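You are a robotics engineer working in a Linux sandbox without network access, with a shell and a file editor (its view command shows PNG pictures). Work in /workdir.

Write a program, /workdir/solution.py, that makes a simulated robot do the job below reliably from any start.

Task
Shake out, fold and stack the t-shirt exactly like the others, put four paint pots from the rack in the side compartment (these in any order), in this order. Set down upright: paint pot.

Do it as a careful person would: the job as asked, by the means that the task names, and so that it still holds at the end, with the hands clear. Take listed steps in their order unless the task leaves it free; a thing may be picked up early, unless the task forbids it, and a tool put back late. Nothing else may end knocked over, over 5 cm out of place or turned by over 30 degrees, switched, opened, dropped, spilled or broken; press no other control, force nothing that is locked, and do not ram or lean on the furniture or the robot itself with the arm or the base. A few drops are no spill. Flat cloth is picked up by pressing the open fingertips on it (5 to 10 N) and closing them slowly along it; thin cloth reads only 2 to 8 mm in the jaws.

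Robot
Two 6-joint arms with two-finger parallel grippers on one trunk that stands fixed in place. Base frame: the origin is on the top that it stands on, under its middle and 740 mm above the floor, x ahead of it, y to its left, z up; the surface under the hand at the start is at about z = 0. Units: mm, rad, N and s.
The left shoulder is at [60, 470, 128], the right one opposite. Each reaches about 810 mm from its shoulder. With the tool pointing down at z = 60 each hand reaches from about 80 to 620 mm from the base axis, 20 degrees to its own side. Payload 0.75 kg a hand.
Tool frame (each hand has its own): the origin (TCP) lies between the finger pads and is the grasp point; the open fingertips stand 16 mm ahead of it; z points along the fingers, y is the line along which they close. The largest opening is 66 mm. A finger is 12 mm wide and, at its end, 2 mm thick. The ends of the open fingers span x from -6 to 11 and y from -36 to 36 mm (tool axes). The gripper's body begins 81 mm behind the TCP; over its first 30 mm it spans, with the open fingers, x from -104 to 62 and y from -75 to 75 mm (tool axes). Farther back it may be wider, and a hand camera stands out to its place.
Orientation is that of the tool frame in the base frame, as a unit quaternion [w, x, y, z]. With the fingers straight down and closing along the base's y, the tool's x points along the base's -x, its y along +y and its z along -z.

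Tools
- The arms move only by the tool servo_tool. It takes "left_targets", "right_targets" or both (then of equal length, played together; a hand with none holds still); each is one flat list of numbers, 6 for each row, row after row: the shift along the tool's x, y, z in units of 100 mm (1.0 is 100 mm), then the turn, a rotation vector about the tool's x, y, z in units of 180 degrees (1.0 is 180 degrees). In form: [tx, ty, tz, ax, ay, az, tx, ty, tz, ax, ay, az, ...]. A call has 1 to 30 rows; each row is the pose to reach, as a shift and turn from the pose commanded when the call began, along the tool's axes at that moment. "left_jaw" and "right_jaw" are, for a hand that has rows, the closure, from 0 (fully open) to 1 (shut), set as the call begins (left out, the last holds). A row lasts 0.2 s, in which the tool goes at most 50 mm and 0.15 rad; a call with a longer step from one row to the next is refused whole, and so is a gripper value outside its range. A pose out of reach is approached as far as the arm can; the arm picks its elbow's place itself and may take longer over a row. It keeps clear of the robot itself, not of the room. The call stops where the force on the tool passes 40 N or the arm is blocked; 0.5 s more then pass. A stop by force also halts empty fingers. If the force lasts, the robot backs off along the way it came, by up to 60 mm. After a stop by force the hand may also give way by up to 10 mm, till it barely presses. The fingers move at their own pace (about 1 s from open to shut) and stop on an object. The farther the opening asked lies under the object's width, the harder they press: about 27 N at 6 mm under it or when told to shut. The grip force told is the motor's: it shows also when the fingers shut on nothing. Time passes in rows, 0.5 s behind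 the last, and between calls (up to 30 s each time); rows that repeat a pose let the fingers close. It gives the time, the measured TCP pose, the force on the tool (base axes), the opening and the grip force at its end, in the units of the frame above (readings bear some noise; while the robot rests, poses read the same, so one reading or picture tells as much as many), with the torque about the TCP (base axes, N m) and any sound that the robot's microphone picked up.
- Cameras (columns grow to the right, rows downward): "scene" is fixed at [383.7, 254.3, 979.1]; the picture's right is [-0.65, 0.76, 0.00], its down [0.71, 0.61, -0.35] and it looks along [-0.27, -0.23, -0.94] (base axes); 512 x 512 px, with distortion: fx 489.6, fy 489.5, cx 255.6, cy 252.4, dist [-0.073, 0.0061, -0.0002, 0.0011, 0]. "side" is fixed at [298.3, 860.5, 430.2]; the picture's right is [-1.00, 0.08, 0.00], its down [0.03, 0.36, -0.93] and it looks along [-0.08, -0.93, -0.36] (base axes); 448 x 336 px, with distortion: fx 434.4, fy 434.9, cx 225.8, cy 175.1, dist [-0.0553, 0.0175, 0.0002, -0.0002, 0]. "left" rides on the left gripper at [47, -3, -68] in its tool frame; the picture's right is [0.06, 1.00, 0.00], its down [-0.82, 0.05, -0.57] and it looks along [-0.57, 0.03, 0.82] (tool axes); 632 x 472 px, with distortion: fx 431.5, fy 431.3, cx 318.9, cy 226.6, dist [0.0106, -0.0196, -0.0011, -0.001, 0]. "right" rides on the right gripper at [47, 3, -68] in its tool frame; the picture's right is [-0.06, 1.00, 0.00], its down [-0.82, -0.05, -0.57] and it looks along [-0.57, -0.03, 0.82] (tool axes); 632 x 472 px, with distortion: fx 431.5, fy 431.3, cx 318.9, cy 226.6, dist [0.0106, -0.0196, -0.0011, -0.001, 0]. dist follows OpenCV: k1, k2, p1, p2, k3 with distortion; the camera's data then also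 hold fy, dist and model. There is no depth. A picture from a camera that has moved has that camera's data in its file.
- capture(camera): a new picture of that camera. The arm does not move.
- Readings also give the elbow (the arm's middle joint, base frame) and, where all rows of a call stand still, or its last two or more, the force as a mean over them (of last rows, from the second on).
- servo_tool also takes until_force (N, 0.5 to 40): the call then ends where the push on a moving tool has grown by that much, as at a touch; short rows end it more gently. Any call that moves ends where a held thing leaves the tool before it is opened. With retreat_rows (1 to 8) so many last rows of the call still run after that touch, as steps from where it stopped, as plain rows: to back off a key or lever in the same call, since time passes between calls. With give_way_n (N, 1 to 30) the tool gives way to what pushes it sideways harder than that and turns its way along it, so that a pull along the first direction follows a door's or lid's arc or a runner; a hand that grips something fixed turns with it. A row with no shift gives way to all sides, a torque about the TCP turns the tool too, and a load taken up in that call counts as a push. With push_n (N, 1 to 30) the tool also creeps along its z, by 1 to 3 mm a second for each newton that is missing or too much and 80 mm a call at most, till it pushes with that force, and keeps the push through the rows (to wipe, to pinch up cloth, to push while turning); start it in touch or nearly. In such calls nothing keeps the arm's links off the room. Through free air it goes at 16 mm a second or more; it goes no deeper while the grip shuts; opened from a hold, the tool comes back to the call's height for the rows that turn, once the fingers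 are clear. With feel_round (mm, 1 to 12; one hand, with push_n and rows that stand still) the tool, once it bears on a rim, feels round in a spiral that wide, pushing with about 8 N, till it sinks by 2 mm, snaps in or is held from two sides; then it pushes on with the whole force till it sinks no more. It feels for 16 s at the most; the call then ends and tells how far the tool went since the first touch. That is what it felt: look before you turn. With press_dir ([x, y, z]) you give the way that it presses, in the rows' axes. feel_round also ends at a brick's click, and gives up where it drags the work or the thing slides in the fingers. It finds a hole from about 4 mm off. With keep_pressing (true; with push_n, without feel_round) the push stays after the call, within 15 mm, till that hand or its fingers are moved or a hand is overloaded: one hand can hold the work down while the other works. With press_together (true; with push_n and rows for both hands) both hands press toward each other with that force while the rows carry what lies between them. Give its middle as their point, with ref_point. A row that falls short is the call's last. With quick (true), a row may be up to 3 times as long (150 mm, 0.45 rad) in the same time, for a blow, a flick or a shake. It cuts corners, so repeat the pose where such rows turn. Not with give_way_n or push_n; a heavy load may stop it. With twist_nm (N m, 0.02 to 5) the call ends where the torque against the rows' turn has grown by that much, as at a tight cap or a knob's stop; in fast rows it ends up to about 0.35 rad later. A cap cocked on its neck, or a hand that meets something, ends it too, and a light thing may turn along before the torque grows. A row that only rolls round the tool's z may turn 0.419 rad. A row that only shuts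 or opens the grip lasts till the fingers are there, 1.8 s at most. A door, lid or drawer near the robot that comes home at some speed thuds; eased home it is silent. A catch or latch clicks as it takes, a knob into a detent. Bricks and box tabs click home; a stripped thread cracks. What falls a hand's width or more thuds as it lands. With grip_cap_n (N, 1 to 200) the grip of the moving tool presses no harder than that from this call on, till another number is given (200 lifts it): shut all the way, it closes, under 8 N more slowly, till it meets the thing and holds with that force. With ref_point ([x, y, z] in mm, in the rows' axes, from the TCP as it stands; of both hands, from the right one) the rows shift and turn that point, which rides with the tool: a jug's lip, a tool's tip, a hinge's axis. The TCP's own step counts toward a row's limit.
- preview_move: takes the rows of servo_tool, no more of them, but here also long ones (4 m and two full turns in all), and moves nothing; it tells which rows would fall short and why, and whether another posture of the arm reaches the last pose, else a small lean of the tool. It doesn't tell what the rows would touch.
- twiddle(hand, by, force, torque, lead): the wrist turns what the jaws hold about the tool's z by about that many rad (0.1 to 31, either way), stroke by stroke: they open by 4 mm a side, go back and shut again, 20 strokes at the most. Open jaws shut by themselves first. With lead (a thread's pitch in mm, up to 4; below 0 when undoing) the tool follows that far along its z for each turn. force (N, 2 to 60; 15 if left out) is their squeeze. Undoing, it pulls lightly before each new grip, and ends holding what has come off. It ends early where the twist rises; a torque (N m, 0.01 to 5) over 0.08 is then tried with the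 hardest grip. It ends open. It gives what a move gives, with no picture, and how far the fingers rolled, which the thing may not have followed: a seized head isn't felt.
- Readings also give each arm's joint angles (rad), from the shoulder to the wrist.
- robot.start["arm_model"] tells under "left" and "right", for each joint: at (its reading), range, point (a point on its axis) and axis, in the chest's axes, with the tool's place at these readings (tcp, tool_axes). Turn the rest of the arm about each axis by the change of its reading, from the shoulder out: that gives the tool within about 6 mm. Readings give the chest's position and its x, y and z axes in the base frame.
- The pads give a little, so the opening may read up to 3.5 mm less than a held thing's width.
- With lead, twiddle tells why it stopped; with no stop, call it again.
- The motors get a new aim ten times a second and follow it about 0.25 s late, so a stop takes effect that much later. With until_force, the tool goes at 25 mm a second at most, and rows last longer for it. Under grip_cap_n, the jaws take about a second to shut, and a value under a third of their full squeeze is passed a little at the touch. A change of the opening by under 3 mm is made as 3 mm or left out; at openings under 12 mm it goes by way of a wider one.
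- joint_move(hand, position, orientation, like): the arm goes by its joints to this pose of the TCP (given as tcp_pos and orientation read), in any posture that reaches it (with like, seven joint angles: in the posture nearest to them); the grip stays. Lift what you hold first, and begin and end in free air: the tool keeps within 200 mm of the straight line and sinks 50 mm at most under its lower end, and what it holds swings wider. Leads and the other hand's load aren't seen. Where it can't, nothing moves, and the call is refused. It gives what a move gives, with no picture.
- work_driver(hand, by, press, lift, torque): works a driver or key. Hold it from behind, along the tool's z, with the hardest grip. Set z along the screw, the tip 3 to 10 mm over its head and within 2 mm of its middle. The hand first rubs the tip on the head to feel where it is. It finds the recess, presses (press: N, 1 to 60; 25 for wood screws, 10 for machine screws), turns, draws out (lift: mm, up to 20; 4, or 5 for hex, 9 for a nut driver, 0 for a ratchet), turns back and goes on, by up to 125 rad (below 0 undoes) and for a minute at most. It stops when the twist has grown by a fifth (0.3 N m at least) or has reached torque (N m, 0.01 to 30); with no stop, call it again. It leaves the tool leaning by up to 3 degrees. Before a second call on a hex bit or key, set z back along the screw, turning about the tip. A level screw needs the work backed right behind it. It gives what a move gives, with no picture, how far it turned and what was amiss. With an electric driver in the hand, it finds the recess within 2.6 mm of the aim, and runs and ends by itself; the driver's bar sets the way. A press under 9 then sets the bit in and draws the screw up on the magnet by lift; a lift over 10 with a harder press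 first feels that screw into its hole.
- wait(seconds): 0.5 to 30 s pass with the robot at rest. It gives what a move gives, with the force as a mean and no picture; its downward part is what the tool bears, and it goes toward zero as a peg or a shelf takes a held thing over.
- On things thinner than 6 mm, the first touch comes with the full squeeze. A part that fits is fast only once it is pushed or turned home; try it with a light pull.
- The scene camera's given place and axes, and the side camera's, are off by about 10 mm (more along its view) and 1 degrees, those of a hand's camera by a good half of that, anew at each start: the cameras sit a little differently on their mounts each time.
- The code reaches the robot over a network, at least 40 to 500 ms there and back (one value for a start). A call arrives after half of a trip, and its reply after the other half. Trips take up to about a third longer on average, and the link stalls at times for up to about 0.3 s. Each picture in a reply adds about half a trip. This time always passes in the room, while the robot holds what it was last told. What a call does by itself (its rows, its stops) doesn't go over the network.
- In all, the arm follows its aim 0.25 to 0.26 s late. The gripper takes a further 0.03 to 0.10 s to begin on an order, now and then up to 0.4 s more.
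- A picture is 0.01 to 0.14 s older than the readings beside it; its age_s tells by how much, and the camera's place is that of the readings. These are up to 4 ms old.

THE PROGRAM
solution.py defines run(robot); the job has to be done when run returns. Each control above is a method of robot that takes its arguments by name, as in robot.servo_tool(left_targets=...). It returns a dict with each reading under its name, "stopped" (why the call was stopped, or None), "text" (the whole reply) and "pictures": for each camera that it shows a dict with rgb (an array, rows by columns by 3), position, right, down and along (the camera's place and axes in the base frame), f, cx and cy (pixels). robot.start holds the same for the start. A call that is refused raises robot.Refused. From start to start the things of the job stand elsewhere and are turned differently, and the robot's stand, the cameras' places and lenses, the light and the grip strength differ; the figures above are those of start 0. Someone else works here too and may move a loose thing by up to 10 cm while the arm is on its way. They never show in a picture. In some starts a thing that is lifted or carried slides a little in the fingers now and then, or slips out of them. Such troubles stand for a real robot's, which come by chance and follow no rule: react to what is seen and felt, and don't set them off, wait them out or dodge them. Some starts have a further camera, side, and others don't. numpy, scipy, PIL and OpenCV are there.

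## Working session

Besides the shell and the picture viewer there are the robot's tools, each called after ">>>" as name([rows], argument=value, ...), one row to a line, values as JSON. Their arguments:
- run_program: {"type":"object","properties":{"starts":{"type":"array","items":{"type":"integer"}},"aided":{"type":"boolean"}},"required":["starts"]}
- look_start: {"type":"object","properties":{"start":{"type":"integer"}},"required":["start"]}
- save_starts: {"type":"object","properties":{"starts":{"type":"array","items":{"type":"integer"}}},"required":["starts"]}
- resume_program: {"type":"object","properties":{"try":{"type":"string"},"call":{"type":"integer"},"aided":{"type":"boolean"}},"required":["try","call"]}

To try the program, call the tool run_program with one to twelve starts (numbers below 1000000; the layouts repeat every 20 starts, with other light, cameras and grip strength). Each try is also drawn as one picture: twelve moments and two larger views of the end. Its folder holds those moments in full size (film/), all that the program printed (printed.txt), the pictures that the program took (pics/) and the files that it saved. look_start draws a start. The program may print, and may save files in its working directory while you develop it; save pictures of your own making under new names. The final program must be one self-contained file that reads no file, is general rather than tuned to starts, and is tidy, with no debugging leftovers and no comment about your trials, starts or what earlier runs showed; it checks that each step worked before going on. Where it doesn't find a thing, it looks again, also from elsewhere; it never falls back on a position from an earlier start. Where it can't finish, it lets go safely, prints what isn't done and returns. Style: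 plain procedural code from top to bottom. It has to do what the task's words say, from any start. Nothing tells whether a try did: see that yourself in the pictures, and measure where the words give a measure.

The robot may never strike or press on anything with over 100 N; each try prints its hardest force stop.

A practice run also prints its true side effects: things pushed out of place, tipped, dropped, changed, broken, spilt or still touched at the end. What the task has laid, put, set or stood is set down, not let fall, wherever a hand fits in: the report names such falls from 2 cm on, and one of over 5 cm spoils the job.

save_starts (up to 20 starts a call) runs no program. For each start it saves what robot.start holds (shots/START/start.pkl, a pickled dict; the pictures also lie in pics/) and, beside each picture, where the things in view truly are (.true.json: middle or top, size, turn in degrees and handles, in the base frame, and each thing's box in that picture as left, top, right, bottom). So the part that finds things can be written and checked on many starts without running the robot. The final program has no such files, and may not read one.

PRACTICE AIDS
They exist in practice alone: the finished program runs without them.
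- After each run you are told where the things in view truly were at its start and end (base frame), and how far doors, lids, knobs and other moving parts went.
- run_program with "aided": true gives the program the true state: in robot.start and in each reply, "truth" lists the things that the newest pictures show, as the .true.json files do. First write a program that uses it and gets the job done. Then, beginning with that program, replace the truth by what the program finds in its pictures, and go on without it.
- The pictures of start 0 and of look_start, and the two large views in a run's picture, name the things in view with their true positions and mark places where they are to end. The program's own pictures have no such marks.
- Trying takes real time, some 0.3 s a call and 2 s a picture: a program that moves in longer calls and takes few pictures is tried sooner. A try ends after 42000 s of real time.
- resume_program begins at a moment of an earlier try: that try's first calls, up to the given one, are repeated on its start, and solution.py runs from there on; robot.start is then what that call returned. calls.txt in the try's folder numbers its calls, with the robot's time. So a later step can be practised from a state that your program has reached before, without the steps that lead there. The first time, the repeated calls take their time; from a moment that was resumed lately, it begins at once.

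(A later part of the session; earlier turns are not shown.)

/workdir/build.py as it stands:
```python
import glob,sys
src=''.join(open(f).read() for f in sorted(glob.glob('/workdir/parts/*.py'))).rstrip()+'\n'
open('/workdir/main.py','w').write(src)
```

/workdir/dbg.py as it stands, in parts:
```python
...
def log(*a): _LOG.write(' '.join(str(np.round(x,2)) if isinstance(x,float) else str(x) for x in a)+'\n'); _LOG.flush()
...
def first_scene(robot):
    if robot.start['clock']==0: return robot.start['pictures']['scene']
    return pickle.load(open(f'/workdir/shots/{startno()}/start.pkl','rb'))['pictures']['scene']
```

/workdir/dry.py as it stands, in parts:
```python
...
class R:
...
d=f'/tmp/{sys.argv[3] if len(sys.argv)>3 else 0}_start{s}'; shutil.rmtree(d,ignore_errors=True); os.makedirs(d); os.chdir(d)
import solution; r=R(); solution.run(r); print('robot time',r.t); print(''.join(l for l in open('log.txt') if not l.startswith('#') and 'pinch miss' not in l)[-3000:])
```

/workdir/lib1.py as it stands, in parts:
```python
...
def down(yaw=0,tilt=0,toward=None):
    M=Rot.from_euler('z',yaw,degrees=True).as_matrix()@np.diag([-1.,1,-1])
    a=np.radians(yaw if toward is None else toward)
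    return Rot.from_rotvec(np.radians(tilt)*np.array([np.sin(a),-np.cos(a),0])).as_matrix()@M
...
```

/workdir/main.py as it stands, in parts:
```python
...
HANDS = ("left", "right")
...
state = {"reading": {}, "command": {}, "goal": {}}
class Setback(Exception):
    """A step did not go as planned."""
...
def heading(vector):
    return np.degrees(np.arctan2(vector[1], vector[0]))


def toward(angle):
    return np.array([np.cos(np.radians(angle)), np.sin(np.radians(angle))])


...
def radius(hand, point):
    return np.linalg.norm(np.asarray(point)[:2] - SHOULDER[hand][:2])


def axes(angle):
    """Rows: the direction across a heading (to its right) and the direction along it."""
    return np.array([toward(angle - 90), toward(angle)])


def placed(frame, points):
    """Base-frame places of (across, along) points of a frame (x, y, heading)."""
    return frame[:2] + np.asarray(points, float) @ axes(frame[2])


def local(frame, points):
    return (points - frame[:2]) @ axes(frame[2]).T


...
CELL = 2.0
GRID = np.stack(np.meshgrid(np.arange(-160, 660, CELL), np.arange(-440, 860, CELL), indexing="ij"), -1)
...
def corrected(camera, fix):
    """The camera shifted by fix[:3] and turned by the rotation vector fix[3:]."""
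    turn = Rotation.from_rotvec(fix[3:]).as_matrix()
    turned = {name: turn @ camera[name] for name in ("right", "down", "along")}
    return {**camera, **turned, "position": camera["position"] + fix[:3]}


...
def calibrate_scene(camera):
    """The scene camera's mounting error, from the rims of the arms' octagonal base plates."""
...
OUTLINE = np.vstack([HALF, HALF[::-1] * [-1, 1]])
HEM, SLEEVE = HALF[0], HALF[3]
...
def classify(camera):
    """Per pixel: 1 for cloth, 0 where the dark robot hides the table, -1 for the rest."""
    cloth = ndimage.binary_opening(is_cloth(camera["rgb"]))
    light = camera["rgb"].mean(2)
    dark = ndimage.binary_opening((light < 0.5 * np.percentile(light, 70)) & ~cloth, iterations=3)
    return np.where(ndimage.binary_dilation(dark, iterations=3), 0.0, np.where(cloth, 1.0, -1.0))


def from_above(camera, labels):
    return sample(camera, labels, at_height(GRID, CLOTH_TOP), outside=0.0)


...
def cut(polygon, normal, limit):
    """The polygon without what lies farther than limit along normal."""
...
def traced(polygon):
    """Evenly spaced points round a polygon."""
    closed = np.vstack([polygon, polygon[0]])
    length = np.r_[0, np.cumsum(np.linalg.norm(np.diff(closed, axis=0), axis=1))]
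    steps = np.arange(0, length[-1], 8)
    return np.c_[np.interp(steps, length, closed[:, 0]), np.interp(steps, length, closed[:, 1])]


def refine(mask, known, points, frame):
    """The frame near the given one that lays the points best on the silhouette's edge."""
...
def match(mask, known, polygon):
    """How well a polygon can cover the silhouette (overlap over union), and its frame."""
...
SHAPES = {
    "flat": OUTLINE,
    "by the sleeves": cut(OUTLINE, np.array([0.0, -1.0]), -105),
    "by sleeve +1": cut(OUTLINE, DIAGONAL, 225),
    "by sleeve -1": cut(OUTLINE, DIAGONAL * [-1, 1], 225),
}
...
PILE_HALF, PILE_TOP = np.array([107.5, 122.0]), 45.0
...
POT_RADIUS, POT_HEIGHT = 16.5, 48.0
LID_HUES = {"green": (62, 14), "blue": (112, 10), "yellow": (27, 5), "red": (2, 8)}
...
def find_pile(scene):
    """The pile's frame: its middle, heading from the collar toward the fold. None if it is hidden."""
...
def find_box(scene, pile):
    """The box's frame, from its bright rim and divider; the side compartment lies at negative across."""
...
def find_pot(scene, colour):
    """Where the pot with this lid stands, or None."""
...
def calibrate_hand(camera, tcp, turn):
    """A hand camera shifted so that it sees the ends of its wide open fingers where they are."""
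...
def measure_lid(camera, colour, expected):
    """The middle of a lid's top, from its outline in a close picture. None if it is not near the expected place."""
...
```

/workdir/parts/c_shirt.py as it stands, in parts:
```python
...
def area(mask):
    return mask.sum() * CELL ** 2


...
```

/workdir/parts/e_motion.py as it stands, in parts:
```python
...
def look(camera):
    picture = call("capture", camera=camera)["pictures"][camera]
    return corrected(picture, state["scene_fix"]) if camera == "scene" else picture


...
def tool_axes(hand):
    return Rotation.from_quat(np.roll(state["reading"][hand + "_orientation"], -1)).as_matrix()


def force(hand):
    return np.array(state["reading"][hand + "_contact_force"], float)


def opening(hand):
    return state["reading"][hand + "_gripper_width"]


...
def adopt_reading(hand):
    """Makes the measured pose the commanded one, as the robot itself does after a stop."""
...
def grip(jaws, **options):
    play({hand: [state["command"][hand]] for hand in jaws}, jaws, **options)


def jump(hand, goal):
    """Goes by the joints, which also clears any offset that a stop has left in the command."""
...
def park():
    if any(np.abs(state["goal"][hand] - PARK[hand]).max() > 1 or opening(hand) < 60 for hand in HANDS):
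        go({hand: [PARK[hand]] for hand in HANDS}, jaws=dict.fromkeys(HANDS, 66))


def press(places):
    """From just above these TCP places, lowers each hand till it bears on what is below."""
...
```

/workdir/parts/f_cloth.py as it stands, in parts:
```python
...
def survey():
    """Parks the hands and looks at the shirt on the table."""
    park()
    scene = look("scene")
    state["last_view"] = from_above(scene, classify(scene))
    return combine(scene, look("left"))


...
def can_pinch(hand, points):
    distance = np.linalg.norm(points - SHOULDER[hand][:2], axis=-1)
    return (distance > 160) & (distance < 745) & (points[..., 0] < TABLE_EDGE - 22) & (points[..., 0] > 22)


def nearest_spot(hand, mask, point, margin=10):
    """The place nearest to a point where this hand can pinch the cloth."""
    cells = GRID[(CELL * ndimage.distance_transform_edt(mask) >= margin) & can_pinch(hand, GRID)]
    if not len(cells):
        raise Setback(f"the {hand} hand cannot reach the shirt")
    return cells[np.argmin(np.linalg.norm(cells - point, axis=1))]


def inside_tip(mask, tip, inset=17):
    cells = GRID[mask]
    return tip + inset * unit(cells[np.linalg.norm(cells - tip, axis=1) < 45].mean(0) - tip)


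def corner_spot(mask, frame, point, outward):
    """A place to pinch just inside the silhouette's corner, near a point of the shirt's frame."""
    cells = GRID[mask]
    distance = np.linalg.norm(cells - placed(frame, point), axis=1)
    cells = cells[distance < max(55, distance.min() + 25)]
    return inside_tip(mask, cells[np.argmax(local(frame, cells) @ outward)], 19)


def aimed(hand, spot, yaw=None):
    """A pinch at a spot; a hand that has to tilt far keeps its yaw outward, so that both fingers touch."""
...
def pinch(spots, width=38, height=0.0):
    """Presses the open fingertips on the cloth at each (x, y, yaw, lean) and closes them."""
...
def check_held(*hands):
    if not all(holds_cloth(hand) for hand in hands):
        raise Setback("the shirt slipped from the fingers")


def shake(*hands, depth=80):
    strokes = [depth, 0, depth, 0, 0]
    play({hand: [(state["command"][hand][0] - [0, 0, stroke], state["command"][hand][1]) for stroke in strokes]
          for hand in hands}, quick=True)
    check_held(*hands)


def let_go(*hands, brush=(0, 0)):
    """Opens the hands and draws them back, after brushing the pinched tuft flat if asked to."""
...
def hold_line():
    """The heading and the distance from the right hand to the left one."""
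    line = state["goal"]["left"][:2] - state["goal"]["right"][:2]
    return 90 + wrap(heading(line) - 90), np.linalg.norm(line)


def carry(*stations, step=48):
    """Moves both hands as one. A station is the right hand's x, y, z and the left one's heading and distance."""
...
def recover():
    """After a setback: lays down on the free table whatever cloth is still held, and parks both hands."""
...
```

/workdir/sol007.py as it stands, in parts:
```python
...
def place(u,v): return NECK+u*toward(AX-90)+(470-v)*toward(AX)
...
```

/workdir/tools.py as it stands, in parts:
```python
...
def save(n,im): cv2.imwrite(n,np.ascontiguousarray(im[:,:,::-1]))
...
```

```bash
cd /workdir && cat > parts/g_spread.py <<'EOF'
# ---------------------------------------------------------------- shaking out

LAY_END, LAY_HEADING = np.array([30.0, 255.0]), 57.5
WHOLE_SIDES = {"flat": (-1, 1), "by the sleeves": (-1, 1), "by sleeve +1": (-1,), "by sleeve -1": (1,)}


def recognise(mask, known):
    """The name, fit and frame of the known shape that the silhouette has; the name is None if it has none."""
    if area(mask) < 80000:
        return None, 0.0, None
    fits = {name: match(mask, known, polygon) for name, polygon in SHAPES.items()}
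    name = max(fits, key=lambda name: fits[name][0])
    log('   fits', {n: round(f[0], 2) for n, f in fits.items()})  # DBG
    return name if fits[name][0] > 0.8 else None, *fits[name]


def reachable_spot(hand, mask, spot, tolerance=40):
    """The spot, or a place near it if the hand cannot pinch there; None if there is no such place."""
    if can_pinch(hand, spot):
        return spot
    other = nearest_spot(hand, mask, spot)
    return other if np.linalg.norm(other - spot) < tolerance else None


def side_spots(mask, frame, side):
    """Where the right hand takes this side's sleeve and the left one its hem; None if they cannot."""
    sleeve = reachable_spot("right", mask, corner_spot(mask, frame, SLEEVE * [side, 1], [side, -0.3]))
    hem = reachable_spot("left", mask, corner_spot(mask, frame, HEM * [side, 1], [side, 1]))
    return None if sleeve is None or hem is None else (sleeve, hem)


def sleeve_spots(mask, frame):
    """Where the right hand takes one sleeve and the left one the other; None if they cannot."""
    for side in (-1, 1):
        right = reachable_spot("right", mask, corner_spot(mask, frame, SLEEVE * [side, 1], [side, 0]))
        left = reachable_spot("left", mask, corner_spot(mask, frame, SLEEVE * [-side, 1], [-side, 0]), 100)
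        if right is not None and left is not None:
            return right, left
    return None


def loose_tip(mask, last_hold):
    """The tip to lift next: the one farthest from the last hold, else the one that sticks out most."""
    edge = mask & ~ndimage.binary_erosion(mask)
    if last_hold is None:
        return GRID[edge][np.argmin(ndimage.gaussian_filter(mask * 1.0, 30 / CELL)[edge])]
    return GRID[edge][np.argmax(np.linalg.norm(GRID[edge] - last_hold, axis=1))]


def stretch_and_lay():
    """Pulls the shirt taut between both hands, shakes it and lays it down toward the table's edge."""
    (x, y), (angle, span) = state["goal"]["right"][:2], hold_line()
    carry((x, y, 200, angle, span - 10), (150, 75, 420, 84, min(span, 510)))
    pulls = []
    while hold_line()[1] < 525 and (len(pulls) < 2 or pulls[-1] < pulls[0] + 4):
        carry((150, 75, 420, 84, hold_line()[1] + 20))
        pulls.append(-force("left")[:2] @ toward(84))
    log('   stretch', round(span), round(hold_line()[1]), np.array(pulls))  # DBG
    span = hold_line()[1] - 15
    carry((150, 75, 420, 84, span))
    shake(*HANDS)
    carry((150, 75, 380, 84, span), (520, 68, 42, 97, span), step=42)
    let_go(*HANDS)


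def draw_out(mask, last_hold):
    """Shakes the shirt by one tip and trails it over the table; takes its far end too, if that is in reach.

    Returns where it was let go, if it was held by one hand only."""
    spot = reachable_spot("left", mask, inside_tip(mask, loose_tip(mask, last_hold), 14), 500)
    pinch({"left": aimed("left", spot)})
    go({"left": [(*spot, 200), (260, 230, 450), HANG["left"]]})
    shake("left", depth=100)
    go({"left": TRAIL["left"]})
    check_held("left")
    hold = tcp("left")[:2]
    scene = look("scene")
    strip = ndimage.binary_opening((from_above(scene, classify(scene)) > 0.5) & (GRID[..., 1] > 0), iterations=2)
    if strip.any():
        end = inside_tip(strip, loose_tip(strip, hold), 16)
        log('   far end', end, round(np.linalg.norm(end - hold)), round(radius('right', end)))  # DBG
        if can_pinch("right", end):
            pinch({"right": aimed("right", end)})
            stretch_and_lay()
            return None
    let_go("left")
    return hold


def lay_by_side(sleeve, hem):
    """Lifts the shirt by a sleeve and the hem below it, shakes it and draws it flat across the table."""
    pinch({"right": aimed("right", sleeve), "left": aimed("left", hem, heading(hem - sleeve))})
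    (x, y), (angle, span) = state["goal"]["right"][:2], hold_line()
    log('   side hold', sleeve, hem, round(angle), round(span))  # DBG
    span = min(span, 358)
    start = LAY_END + 530 * toward(LAY_HEADING - 90)
    carry((x, y, 150, angle, span), (400, 40, 510, np.clip(angle, 45, 120), span), (*start, 510, LAY_HEADING, span))
    shake(*HANDS)
    carry((*LAY_END, 42, LAY_HEADING, span), step=42)
    let_go(*HANDS)


def spread_shirt():
    """Works the shirt until it lies flat and face down within reach; returns its silhouette and frame."""
    last_hold = None
    for _ in range(14):
        mask, known, face_up = survey()
        if area(mask) < 5000:
            raise Setback("the shirt is not in sight")
        name, fit, frame = recognise(mask, known)
        sides = {side: side_spots(mask, frame, side) for side in WHOLE_SIDES.get(name, ())}
        sides = {side: spots for side, spots in sides.items() if spots}
        log('ROUND', name, round(fit, 3), frame, 'area', area(mask), 'print', state['print'], 'sides', sides)  # DBG
        if name == "flat" and fit > 0.92 and not face_up and len(sides) == 2:
            return mask, frame
        try:
            hold, last_hold = last_hold, None
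            if sides:
                lay_by_side(*sides[max(sides) if face_up else min(sides)])
            elif name and sleeve_spots(mask, frame):
                pinch({hand: aimed(hand, spot) for hand, spot in zip(("right", "left"), sleeve_spots(mask, frame))})
                stretch_and_lay()
            else:
                last_hold = draw_out(mask, hold)
        except Setback as setback:
            log('SETBACK', setback)  # DBG
            recover()
    raise Setback("the shirt would not lie flat")


EOF
cat > parts/h_fold.py <<'EOF'
# ---------------------------------------------------------------- folding and stacking

FOLD_LINE = PILE_HALF[0]
SLACK = {"right": 14, "left": 4}


def side_edges(mask, frame, start, end):
    """The silhouette's two edges across the frame, between two places along it."""
    across, along = local(frame, GRID[mask]).T
    bands = [across[np.abs(along - middle) < 5] for middle in np.arange(start, end + 1, 10)]
    if not all(len(band) for band in bands):
        raise Setback("the shirt is not where it was folded")
    return np.median([[band.min(), band.max()] for band in bands], axis=0)


def fold_side(mask, frame, side):
    """Folds one side over the back by its sleeve and hem."""
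    spots = side_spots(mask, frame, side)
    if spots is None:
        raise Setback("a side of the shirt is out of reach")
    spots = dict(zip(("right", "left"), spots))
    log('FOLD', side, {h: local(frame, s) for h, s in spots.items()})  # DBG
    pinch({"right": aimed("right", spots["right"]), "left": aimed("left", spots["left"], frame[2])})
    across, along = axes(frame[2])
    ways = {}
    for hand, spot in spots.items():
        flap = side * local(frame, spot)[0] - FOLD_LINE - SLACK[hand]
        drift = -10 * along * (hand == "right")
        ways[hand] = [(*(spot - side * across * flap * (1 - np.cos(np.pi * share)) + drift * share),
                       24 + 12 * share + 0.8 * flap * np.sin(np.pi * share)) for share in np.linspace(0, 1, 9)[1:]]
    go(ways, step=30)
    check_held(*HANDS)
    let_go(*HANDS, brush=-40 * side * across)


def fold_sides(mask, frame):
    """Folds both sides in and returns the frame of the strip that this leaves."""
    fold_side(mask, frame, 1)
    mask, known, _ = survey()
    outline = traced(OUTLINE)
    frame = refine(mask, known, outline[outline[:, 0] < 70], frame)
    edges = np.array([side_edges(mask, frame, 50, 150), side_edges(mask, frame, 300, 420)])
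    log('  one side', frame, edges.ravel())  # DBG
    if np.abs(edges[:, 1] - FOLD_LINE).max() > 25:
        raise Setback("the first side fold is off")
    fold_side(mask, frame, -1)
    mask, known, _ = survey()
    strip = traced(cut(cut(OUTLINE, np.array([1.0, 0]), FOLD_LINE), np.array([-1.0, 0]), FOLD_LINE))
    frame = refine(mask, known, strip, frame)
    edges = np.array([side_edges(mask, frame, 50, 150), side_edges(mask, frame, 300, 420)])
    log('  strip', frame, edges.ravel())  # DBG
    if np.abs(np.abs(edges) - FOLD_LINE).max() > 20:
        raise Setback("the side folds are off")
    return frame


def stack_shirt(frame, pile):
    """Lifts the strip by its shoulders, lays its lower half on the pile and folds the upper half back over it."""
    right, left = placed(frame, [[-84, 18], [84, 18]])
    pinch({"right": (*right, frame[2] - 90, 20), "left": (*left, frame[2] - 270, 20)}, width=50, height=2)
    (angle, span), along = hold_line(), toward(frame[2])
    span += 6
    carry((*(right + 60 * along), 170, angle, span), (*(right + 10 * along), 400, angle, span),
          (*(right - 20 * along), 550, angle, span))

    def station(forward, z):
        return (*placed(pile, [span / 2, forward - PILE_HALF[1]]), z, pile[2] + 90, span)

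    carry((330, 60, 550, 45, span), station(80, 550))
    look('side') if 'side' in state['robot'].start['pictures'] else None  # DBG
    carry(station(80, 508), station(255, 333), station(255, 280), step=30)
    look('side') if 'side' in state['robot'].start['pictures'] else None; look('scene')  # DBG
    carry(*[station(255 - 219 * np.sin(turn), 80 + 200 * np.cos(turn)) for turn in np.linspace(0, np.pi / 2, 7)[1:]], step=30)
    look('side') if 'side' in state['robot'].start['pictures'] else None  # DBG
    let_go(*HANDS, brush=-40 * toward(pile[2]))


EOF
cat > parts/i_pots.py <<'EOF'
# ---------------------------------------------------------------- the pots

COMPARTMENT, COMPARTMENT_HALF = np.array([-127.0, 0]), np.array([42.0, 144])
SLOTS = (40, -8, -56, -104)
BOX_FLOOR, GRASP_DEPTH, CARRY_HEIGHT = 4.0, 14.0, 108.0


def in_compartment(box, spot):
    return np.all(np.abs(local(box, spot) - COMPARTMENT) < COMPARTMENT_HALF - 8)


def hand_view():
    """The right hand's picture, with the camera placed by the wide open fingers that it sees."""
    camera = look("right")
    if "hand_shift" not in state:
        shift = calibrate_hand(camera, tcp("right"), tool_axes("right"))
        log('   hand', *state['hand_fix'])  # DBG
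        if shift is None:
            return camera
        state["hand_shift"] = shift
    return corrected(camera, np.r_[tool_axes("right") @ state["hand_shift"], 0, 0, 0])


def settle(place, step=25):
    """Moves the right hand's TCP to a place by its readings, which trail the command."""
    go({"right": [state["goal"]["right"][:3] + place - tcp("right")]}, step=step)


def pick_pot(colour, spot, others):
    """Centres the right hand on a pot's lid by its camera and grips the pot."""
    def clearance(yaw):
        fingers = spot + np.outer([-42, 42], toward(yaw + 90))
        return min([40.0] + [np.linalg.norm(fingers - other, axis=1).min() for other in others])

    yaw = max((90, 45, 0, 135), key=clearance)
    go({"right": [(*spot, 190, yaw), (*spot, 94, yaw)]}, jaws={"right": 66})
    lid = measure_lid(hand_view(), colour, np.r_[spot, POT_HEIGHT + 5])
    log('   lid', colour, state.get('lid_fit'))  # DBG
    if lid is None:
        raise Setback(f"the {colour} pot is not where it was")
    settle(lid + [0, 0, 26])
    for depth in (GRASP_DEPTH, GRASP_DEPTH, GRASP_DEPTH, None):
        lid = measure_lid(hand_view(), colour, lid)
        if lid is None:
            raise Setback(f"the {colour} pot is not where it was")
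        miss = lid - [0, 0, GRASP_DEPTH] - tcp("right")
        log('   lid', state.get('lid_fit'), 'miss', miss)  # DBG
        if depth is None or np.all(np.abs(miss) < [3, 3, 6]):
            break
        settle(lid - [0, 0, GRASP_DEPTH])
    grip({"right": 0}, grip_cap_n=18)
    if not 25 < opening("right") < 38:
        raise Setback(f"the {colour} pot was not gripped")
    return POT_HEIGHT - (lid[2] - tcp("right")[2])


def place_pot(box, slot, height):
    """Carries the held pot, whose foot is this far below the TCP, round the pile to a slot and sets it down."""
    spot, entry = placed(box, [[COMPARTMENT[0], slot], [COMPARTMENT[0], -185]])
    x, y = state["goal"]["right"][:2]
    go({"right": [(x, y, CARRY_HEIGHT), (*entry, CARRY_HEIGHT, 45), (*spot, CARRY_HEIGHT, box[2]),
                  (*spot, BOX_FLOOR + height + 22)]})
    if opening("right") < 25:
        raise Setback("the pot slipped from the fingers")
    press({"right": np.r_[spot, BOX_FLOOR + height]})
    grip({"right": 48})
    go({"right": [(*state["goal"]["right"][:2], 150)]})


def move_pots(box, pile):
    """Puts the pots in the side compartment; returns the colours of those that are not there."""
    for _ in range(10):
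        park()
        scene = look("scene")
        pots = {colour: find_pot(scene, colour, pile) for colour in LID_HUES}
        seen = {colour: spot for colour, spot in pots.items() if spot is not None}
        stowed = {colour: spot for colour, spot in seen.items() if in_compartment(box, spot)}
        waiting = [colour for colour in seen if colour not in stowed]
        log('POTS', pots, list(stowed))  # DBG
        if not waiting:
            break
        colour = max(waiting, key=lambda colour: seen[colour][1])
        slot = next(slot for slot in SLOTS if all(abs(local(box, spot)[1] - slot) > 30 for spot in stowed.values()))
        try:
            place_pot(box, slot, pick_pot(colour, seen[colour], [seen[other] for other in seen if other != colour]))
        except Setback as setback:
            log('SETBACK', setback)  # DBG
            grip({"right": 60})
            go({"right": [(*state["goal"]["right"][:2], 190)]})
    return [colour for colour in LID_HUES if colour not in stowed]


EOF
cat > parts/z_run.py <<'EOF'
# ---------------------------------------------------------------- the job

def prepare(robot):
    state["robot"] = robot
    state["reading"].update(robot.start)
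    state["scene_fix"] = calibrate_scene(robot.start["pictures"]["scene"]) if robot.start["clock"] == 0 else calibrate_scene(dbg.first_scene(robot))
    np.save('fix.npy', state["scene_fix"])  # DBG
    for hand in HANDS:
        adopt_reading(hand)
    for hand in HANDS:
        jump(hand, PARK[hand])


def locate_box():
    """The frames of the box and of the pile in it."""
    park()
    scene = look("scene")
    pile = find_pile(scene)
    box = find_box(scene, pile)
    log('BOX', box, 'pile', pile, state['ridge'])  # DBG
    return box, np.r_[pile[:2], box[2]]


def run(robot):
    prepare(robot)
    box, pile = locate_box()
    for _ in range(3):
        try:
            stack_shirt(fold_sides(*spread_shirt()), pile)
            break
        except Setback as setback:
            log('SETBACK', setback)  # DBG
            recover()
    log('missing', move_pots(box, pile))  # DBG
    park()
EOF
python build.py && cat > solution.py <<'EOF'
import sys; sys.path.insert(0,'/workdir')
from main import *
def run(robot):
    prepare(robot); box,pile=locate_box(); log('missing',move_pots(box,pile)); park(); look('scene')
EOF
python - <<'EOF'
s=open('/workdir/dry.py').read()
s=s.replace("import solution; r=R()","r=R(); r.start['clock']=0; import solution; ").replace("; ; ","; ").replace("if not l.startswith('#') and 'pinch miss' not in l","if not l.startswith('#') and 'press' not in l")
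open('/workdir/dry.py','w').write(s)
EOF
tail -3 dry.py; python dry.py 007_start0 089 0
```

```text
    def capture(m,camera): r=m.reply(); r['pictures']={camera:m.pics.get(camera,m.pics['left'])}; return r
d=f'/tmp/{sys.argv[3] if len(sys.argv)>3 else 0}_start{s}'; shutil.rmtree(d,ignore_errors=True); os.makedirs(d); os.chdir(d)
r=R(); r.start['clock']=0; import solution; solution.run(r); print('robot time',r.t); print(''.join(l for l in open('log.txt') if not l.startswith('#') and 'press' not in l)[-3000:])Traceback (most recent call last):
  File "/workdir/dry.py", line 39, in <module>
    r=R(); r.start['clock']=0; import solution; solution.run(r); print('robot time',r.t); print(''.join(l for l in open('log.txt') if not l.startswith('#') and 'press' not in l)[-3000:])
                                                ~~~~~~~~~~~~^^^
  File "/workdir/solution.py", line 4, in run
    prepare(robot); box,pile=locate_box(); log('missing',move_pots(box,pile)); park(); look('scene')
                                                         ~~~~~~~~~^^^^^^^^^^
  File "/workdir/main.py", line 1023, in move_pots
    place_pot(box, slot, pick_pot(colour, seen[colour], [seen[other] for other in seen if other != colour]))
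                         ~~~~~~~~^^^^^^^^^^^^^^^^^^^^^^^^^^^^^^^^^^^^^^^^^^^^^^^^^^^^^^^^^^^^^^^^^^^^^^^^^^
  File "/workdir/main.py", line 975, in pick_pot
    lid = measure_lid(hand_view(), colour, np.r_[spot, POT_HEIGHT + 5])
                      ~~~~~~~~~^^
  File "/workdir/main.py", line 955, in hand_view
    log('   hand', *state['hand_fix'])  # DBG
                    ~~~~~^^^^^^^^^^^^
KeyError: 'hand_fix'
```

```bash
cd /workdir && sed -i "s/log('   hand', \*state\['hand_fix'\])/log('   hand', state.get('hand_fix'))/" parts/i_pots.py && cat > build.py <<'EOF'
"""python build.py [override.py | --final]: parts -> main.py and solution.py"""
import glob,sys,re
src=''.join(open(f).read() for f in sorted(glob.glob('/workdir/parts/*.py'))).rstrip()+'\n'
open('/workdir/main.py','w').write(src)
if sys.argv[1:]==['--final']:
    src=''.join(l for l in src.splitlines(True) if not l.rstrip().endswith('# DBG'))
elif sys.argv[1:]: src+='\n\n'+open(sys.argv[1]).read()
open('/workdir/solution.py','w').write(src)
EOF
cat > o_pots.py <<'EOF'
def run(robot):
    prepare(robot); box,pile=locate_box(); log('missing',move_pots(box,pile)); park(); look('scene')
EOF
python build.py o_pots.py && python dry.py 007_start0 089 0 | tail -5
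```

```text
   hand None
   lid green None
SETBACK the green pot is not where it was
missing ['green', 'blue', 'yellow', 'red']
```

>>> run_program(starts=[20,21,22,23,24,25,26,27], aided=true)

```text
start 20: the program ran to its end; ended at 81 s after 66 calls; force stops 0; side effects: none; picture: runs/010_start20/film.png
truly, at the start (base frame, mm): teal t-shirt middle [325.0, 336.0, 30.0], its own corners (two of the hem, then the upper outer ends) [[371.0, 270.0, 2.0], [352.0, 351.0, 5.0], [390.0, 394.0, 1.0], [310.0, 232.0, 1.0]], the middle of its top edge [266.0, 418.0, 9.0], 18% lying open; paint pot middle [151.0, -168.0, 30.0], turned 85.0 degrees; side compartment top [376.0, -11.0, 4.0], turned 88.0 degrees; paint pot middle [166.0, 12.0, 30.0], turned 85.0 degrees; paint pot middle [161.0, -48.0, 30.0], turned 85.0 degrees; paint pot middle [156.0, -108.0, 30.0], turned 85.0 degrees; folded t-shirt middle [374.0, -183.0, 35.0], turned 89.0 degrees; gift box middle [372.0, -136.0, 15.0], turned 88.0 degrees; folded t-shirt middle [368.0, -183.0, 14.0], turned 87.0 degrees; rack middle [158.0, -78.0, 5.0], turned 85.0 degrees
truly, at the end (base frame, mm): teal t-shirt middle [325.0, 336.0, 30.0], its own corners (two of the hem, then the upper outer ends) [[371.0, 270.0, 2.0], [352.0, 351.0, 5.0], [390.0, 394.0, 1.0], [310.0, 232.0, 1.0]], the middle of its top edge [266.0, 418.0, 9.0], 18% lying open; paint pot middle [420.0, 0.0, 28.0], turned -5.0 degrees; side compartment top [376.0, -10.0, 4.0], turned 88.0 degrees; paint pot middle [376.0, -2.0, 28.0], turned -6.0 degrees; paint pot middle [326.0, 4.0, 28.0], turned -6.0 degrees; paint pot middle [276.0, 0.0, 28.0], turned -6.0 degrees; folded t-shirt middle [374.0, -182.0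, 35.0], turned 89.0 degrees; folded t-shirt middle [368.0, -182.0, 14.0], turned 87.0 degrees; gift box middle [372.0, -135.0, 15.0], turned 88.0 degrees

start 21: the program ran to its end; ended at 74 s after 57 calls; force stops 0; side effects: none; picture: runs/010_start21/film.png
truly, at the start (base frame, mm): teal t-shirt middle [315.0, 335.0, 30.0], its own corners (two of the hem, then the upper outer ends) [[244.0, 298.0, 2.0], [327.0, 307.0, 5.0], [364.0, 264.0, 1.0], [215.0, 364.0, 1.0]], the middle of its top edge [404.0, 383.0, 9.0], 17% lying open; paint pot middle [140.0, -189.0, 30.0], turned 91.0 degrees; side compartment top [371.0, -31.0, 4.0], turned 90.0 degrees; paint pot middle [136.0, -9.0, 30.0], turned 91.0 degrees; paint pot middle [139.0, -129.0, 30.0], turned 91.0 degrees; paint pot middle [137.0, -69.0, 30.0], turned 91.0 degrees; folded t-shirt middle [374.0, -203.0, 35.0], turned 90.0 degrees; gift box middle [370.0, -156.0, 15.0], turned 90.0 degrees; folded t-shirt middle [368.0, -204.0, 14.0], turned 89.0 degrees; rack middle [138.0, -99.0, 5.0], turned 91.0 degrees
truly, at the end (base frame, mm): teal t-shirt middle [315.0, 335.0, 30.0], its own corners (two of the hem, then the upper outer ends) [[244.0, 298.0, 2.0], [327.0, 307.0, 5.0], [364.0, 264.0, 1.0], [215.0, 364.0, 1.0]], the middle of its top edge [404.0, 383.0, 9.0], 17% lying open; paint pot middle [410.0, -29.0, 28.0], turned 1.0 degrees; side compartment top [371.0, -30.0, 4.0], turned 90.0 degrees; paint pot middle [360.0, -28.0, 28.0], turned 0.0 degrees; paint pot middle [314.0, -26.0, 28.0], turned 1.0 degrees; paint pot middle [264.0, -27.0, 28.0], turned 1.0 degrees; folded t-shirt middle [374.0, -203.0, 35.0], turned 90.0 degrees; folded t-shirt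 middle [368.0, -204.0, 14.0], turned 89.0 degrees; gift box middle [370.0, -156.0, 15.0], turned 90.0 degrees; rack middle [136.0, -113.0, 5.0], turned 90.0 degrees

start 22: the program ran to its end; ended at 77 s after 44 calls; force stops 0; side effects: none; picture: runs/010_start22/film.png
truly, at the start (base frame, mm): teal t-shirt middle [324.0, 345.0, 30.0], its own corners (two of the hem, then the upper outer ends) [[391.0, 390.0, 2.0], [310.0, 372.0, 5.0], [268.0, 411.0, 1.0], [427.0, 328.0, 1.0]], the middle of its top edge [241.0, 288.0, 9.0], 17% lying open; paint pot middle [150.0, -110.0, 30.0], turned 89.0 degrees; side compartment top [358.0, -20.0, 4.0], turned 89.0 degrees; paint pot middle [151.0, -50.0, 30.0], turned 89.0 degrees; paint pot middle [148.0, -170.0, 30.0], turned 89.0 degrees; paint pot middle [153.0, 10.0, 30.0], turned 89.0 degrees; gift box middle [356.0, -145.0, 15.0], turned 89.0 degrees; folded t-shirt middle [359.0, -192.0, 35.0], turned 90.0 degrees; rack middle [150.0, -80.0, 5.0], turned 89.0 degrees; folded t-shirt middle [353.0, -193.0, 14.0], turned 88.0 degrees
truly, at the end (base frame, mm): teal t-shirt middle [324.0, 345.0, 30.0], its own corners (two of the hem, then the upper outer ends) [[391.0, 390.0, 2.0], [310.0, 372.0, 5.0], [268.0, 411.0, 1.0], [427.0, 328.0, 1.0]], the middle of its top edge [241.0, 288.0, 9.0], 17% lying open; paint pot middle [399.0, -10.0, 28.0], turned -4.0 degrees; side compartment top [359.0, -20.0, 4.0], turned 89.0 degrees; paint pot middle [350.0, -15.0, 28.0], turned -3.0 degrees; paint pot middle [301.0, -15.0, 28.0], turned -1.0 degrees; paint pot middle [152.0, -57.0, 30.0], turned 89.0 degrees; folded t-shirt middle [359.0, -192.0, 35.0], turned 90.0 degrees;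 folded t-shirt middle [353.0, -193.0, 14.0], turned 88.0 degrees; gift box middle [356.0, -145.0, 15.0], turned 89.0 degrees

start 23: the program ran to its end; ended at 77 s after 57 calls; force stops 0; side effects: none; picture: runs/010_start23/film.png
truly, at the start (base frame, mm): teal t-shirt middle [314.0, 343.0, 30.0], its own corners (two of the hem, then the upper outer ends) [[260.0, 403.0, 2.0], [290.0, 325.0, 5.0], [258.0, 278.0, 1.0], [316.0, 448.0, 1.0]], the middle of its top edge [383.0, 269.0, 9.0], 18% lying open; paint pot middle [150.0, -123.0, 30.0], turned 88.0 degrees; side compartment top [370.0, -28.0, 4.0], turned 91.0 degrees; paint pot middle [152.0, -63.0, 30.0], turned 88.0 degrees; paint pot middle [147.0, -182.0, 30.0], turned 88.0 degrees; paint pot middle [155.0, -3.0, 30.0], turned 88.0 degrees; folded t-shirt middle [378.0, -200.0, 35.0], turned 92.0 degrees; gift box middle [373.0, -153.0, 15.0], turned 91.0 degrees; folded t-shirt middle [370.0, -203.0, 14.0], turned 90.0 degrees; rack middle [151.0, -93.0, 5.0], turned 88.0 degrees
truly, at the end (base frame, mm): teal t-shirt middle [314.0, 343.0, 30.0], its own corners (two of the hem, then the upper outer ends) [[260.0, 403.0, 2.0], [290.0, 325.0, 5.0], [258.0, 278.0, 1.0], [316.0, 448.0, 1.0]], the middle of its top edge [383.0, 269.0, 9.0], 18% lying open; paint pot middle [411.0, -29.0, 28.0], turned -2.0 degrees; side compartment top [370.0, -28.0, 4.0], turned 91.0 degrees; paint pot middle [365.0, -30.0, 28.0], turned -4.0 degrees; paint pot middle [314.0, -31.0, 28.0], turned -2.0 degrees; paint pot middle [268.0, -33.0, 28.0], turned -1.0 degrees; folded t-shirt middle [378.0, -200.0, 35.0], turned 92.0 degrees; folded t-shirt middle [370.0, -203.0, 14.0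], turned 90.0 degrees; gift box middle [373.0, -153.0, 15.0], turned 91.0 degrees; rack middle [148.0, -106.0, 5.0], turned 88.0 degrees

start 24: the program ran to its end; ended at 76 s after 57 calls; force stops 1, the hardest at 42 N; side effects: none; picture: runs/010_start24/film.png
truly, at the start (base frame, mm): teal t-shirt middle [325.0, 335.0, 30.0], its own corners (two of the hem, then the upper outer ends) [[365.0, 266.0, 2.0], [353.0, 348.0, 5.0], [394.0, 387.0, 1.0], [301.0, 234.0, 1.0]], the middle of its top edge [273.0, 422.0, 9.0], 17% lying open; paint pot middle [136.0, -56.0, 30.0], turned 92.0 degrees; side compartment top [358.0, -6.0, 4.0], turned 96.0 degrees; paint pot middle [138.0, -116.0, 30.0], turned 92.0 degrees; paint pot middle [134.0, 4.0, 30.0], turned 92.0 degrees; paint pot middle [140.0, -176.0, 30.0], turned 92.0 degrees; folded t-shirt middle [379.0, -177.0, 35.0], turned 96.0 degrees; gift box middle [370.0, -131.0, 15.0], turned 96.0 degrees; folded t-shirt middle [369.0, -184.0, 14.0], turned 95.0 degrees; rack middle [137.0, -86.0, 5.0], turned 92.0 degrees
truly, at the end (base frame, mm): teal t-shirt middle [325.0, 335.0, 30.0], its own corners (two of the hem, then the upper outer ends) [[365.0, 266.0, 2.0], [353.0, 348.0, 5.0], [394.0, 387.0, 1.0], [301.0, 234.0, 1.0]], the middle of its top edge [273.0, 422.0, 9.0], 17% lying open; paint pot middle [398.0, -4.0, 28.0], turned 8.0 degrees; side compartment top [358.0, -6.0, 4.0], turned 96.0 degrees; paint pot middle [401.0, -2.0, 76.0], turned 14.0 degrees; paint pot middle [350.0, -9.0, 28.0], turned 8.0 degrees; paint pot middle [304.0, -15.0, 28.0], turned 9.0 degrees; folded t-shirt middle [379.0, -177.0, 35.0], turned 96.0 degrees; folded t-shirt middle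 [369.0, -184.0, 14.0], turned 95.0 degrees; gift box middle [370.0, -130.0, 15.0], turned 96.0 degrees

start 25: the program ran to its end; ended at 81 s after 58 calls; force stops 0; side effects: none; picture: runs/010_start25/film.png
truly, at the start (base frame, mm): teal t-shirt middle [324.0, 345.0, 30.0], its own corners (two of the hem, then the upper outer ends) [[391.0, 389.0, 2.0], [310.0, 372.0, 5.0], [268.0, 411.0, 1.0], [427.0, 327.0, 1.0]], the middle of its top edge [240.0, 289.0, 9.0], 17% lying open; paint pot middle [154.0, -123.0, 30.0], turned 96.0 degrees; side compartment top [365.0, 5.0, 4.0], turned 90.0 degrees; paint pot middle [159.0, -182.0, 30.0], turned 96.0 degrees; paint pot middle [148.0, -63.0, 30.0], turned 96.0 degrees; paint pot middle [142.0, -3.0, 30.0], turned 96.0 degrees; folded t-shirt middle [369.0, -167.0, 35.0], turned 91.0 degrees; gift box middle [365.0, -120.0, 15.0], turned 90.0 degrees; folded t-shirt middle [363.0, -169.0, 14.0], turned 89.0 degrees; rack middle [151.0, -93.0, 5.0], turned 96.0 degrees
truly, at the end (base frame, mm): teal t-shirt middle [324.0, 345.0, 30.0], its own corners (two of the hem, then the upper outer ends) [[391.0, 389.0, 2.0], [310.0, 372.0, 5.0], [268.0, 411.0, 1.0], [427.0, 327.0, 1.0]], the middle of its top edge [240.0, 289.0, 9.0], 17% lying open; paint pot middle [411.0, 5.0, 28.0], turned 6.0 degrees; side compartment top [365.0, 6.0, 4.0], turned 90.0 degrees; paint pot middle [406.0, 7.0, 76.0], turned 6.0 degrees; paint pot middle [359.0, 0.0, 28.0], turned 7.0 degrees; paint pot middle [310.0, 1.0, 28.0], turned 7.0 degrees; folded t-shirt middle [369.0, -167.0, 35.0], turned 91.0 degrees; folded t-shirt middle [363.0, -168.0, 14.0], turned 89.0 degrees; gift box middle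 [365.0, -120.0, 15.0], turned 90.0 degrees; rack middle [146.0, -107.0, 5.0], turned 96.0 degrees

start 26: the program ran to its end; ended at 77 s after 57 calls; force stops 0; side effects: none; picture: runs/010_start26/film.png
truly, at the start (base frame, mm): teal t-shirt middle [318.0, 334.0, 30.0], its own corners (two of the hem, then the upper outer ends) [[272.0, 268.0, 2.0], [341.0, 314.0, 5.0], [394.0, 293.0, 1.0], [216.0, 312.0, 1.0]], the middle of its top edge [374.0, 418.0, 9.0], 17% lying open; paint pot middle [138.0, -172.0, 30.0], turned 87.0 degrees; side compartment top [362.0, -26.0, 4.0], turned 89.0 degrees; paint pot middle [148.0, 8.0, 30.0], turned 87.0 degrees; paint pot middle [145.0, -52.0, 30.0], turned 87.0 degrees; paint pot middle [141.0, -112.0, 30.0], turned 87.0 degrees; gift box middle [360.0, -152.0, 15.0], turned 89.0 degrees; folded t-shirt middle [362.0, -199.0, 35.0], turned 89.0 degrees; folded t-shirt middle [357.0, -199.0, 14.0], turned 88.0 degrees; rack middle [143.0, -82.0, 5.0], turned 87.0 degrees
truly, at the end (base frame, mm): teal t-shirt middle [318.0, 334.0, 30.0], its own corners (two of the hem, then the upper outer ends) [[272.0, 268.0, 2.0], [341.0, 314.0, 5.0], [394.0, 293.0, 1.0], [216.0, 312.0, 1.0]], the middle of its top edge [374.0, 418.0, 9.0], 17% lying open; paint pot middle [393.0, 16.0, 28.0], turned -8.0 degrees; side compartment top [367.0, -10.0, 4.0], turned 88.0 degrees; paint pot middle [339.0, 13.0, 28.0], turned -6.0 degrees; paint pot middle [294.0, 11.0, 28.0], turned -5.0 degrees; paint pot middle [251.0, 7.0, 32.0], turned -11.0 degrees; folded t-shirt middle [364.0, -182.0, 35.0], turned 88.0 degrees; folded t-shirt middle [358.0, -182.0, 14.0], turned 87.0 degrees; gift box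 middle [362.0, -135.0, 15.0], turned 88.0 degrees

start 27: the program ran to its end; ended at 78 s after 57 calls; force stops 1, the hardest at 45 N; side effects: none; picture: runs/010_start27/film.png
truly, at the start (base frame, mm): teal t-shirt middle [317.0, 334.0, 30.0], its own corners (two of the hem, then the upper outer ends) [[256.0, 281.0, 2.0], [334.0, 309.0, 5.0], [381.0, 277.0, 1.0], [212.0, 337.0, 1.0]], the middle of its top edge [391.0, 402.0, 9.0], 17% lying open; paint pot middle [150.0, -54.0, 30.0], turned 91.0 degrees; side compartment top [365.0, -19.0, 4.0], turned 87.0 degrees; paint pot middle [152.0, -174.0, 30.0], turned 91.0 degrees; paint pot middle [149.0, 6.0, 30.0], turned 91.0 degrees; paint pot middle [151.0, -114.0, 30.0], turned 91.0 degrees; folded t-shirt middle [360.0, -191.0, 35.0], turned 88.0 degrees; gift box middle [359.0, -144.0, 15.0], turned 87.0 degrees; folded t-shirt middle [354.0, -191.0, 14.0], turned 87.0 degrees; rack middle [150.0, -84.0, 5.0], turned 91.0 degrees
truly, at the end (base frame, mm): teal t-shirt middle [317.0, 334.0, 30.0], its own corners (two of the hem, then the upper outer ends) [[256.0, 281.0, 2.0], [334.0, 309.0, 5.0], [381.0, 277.0, 1.0], [212.0, 337.0, 1.0]], the middle of its top edge [391.0, 402.0, 9.0], 17% lying open; paint pot middle [400.0, -10.0, 28.0], turned -5.0 degrees; paint pot middle [481.0, 1.0, 20.0], turned -80.0 degrees; paint pot middle [404.0, -19.0, 76.0], turned -13.0 degrees; paint pot middle [350.0, -7.0, 28.0], turned -3.0 degrees; folded t-shirt middle [360.0, -191.0, 35.0], turned 88.0 degrees; folded t-shirt middle [354.0, -190.0, 14.0], turned 87.0 degrees; gift box middle [359.0, -144.0, 15.0], turned 87.0 degrees
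```

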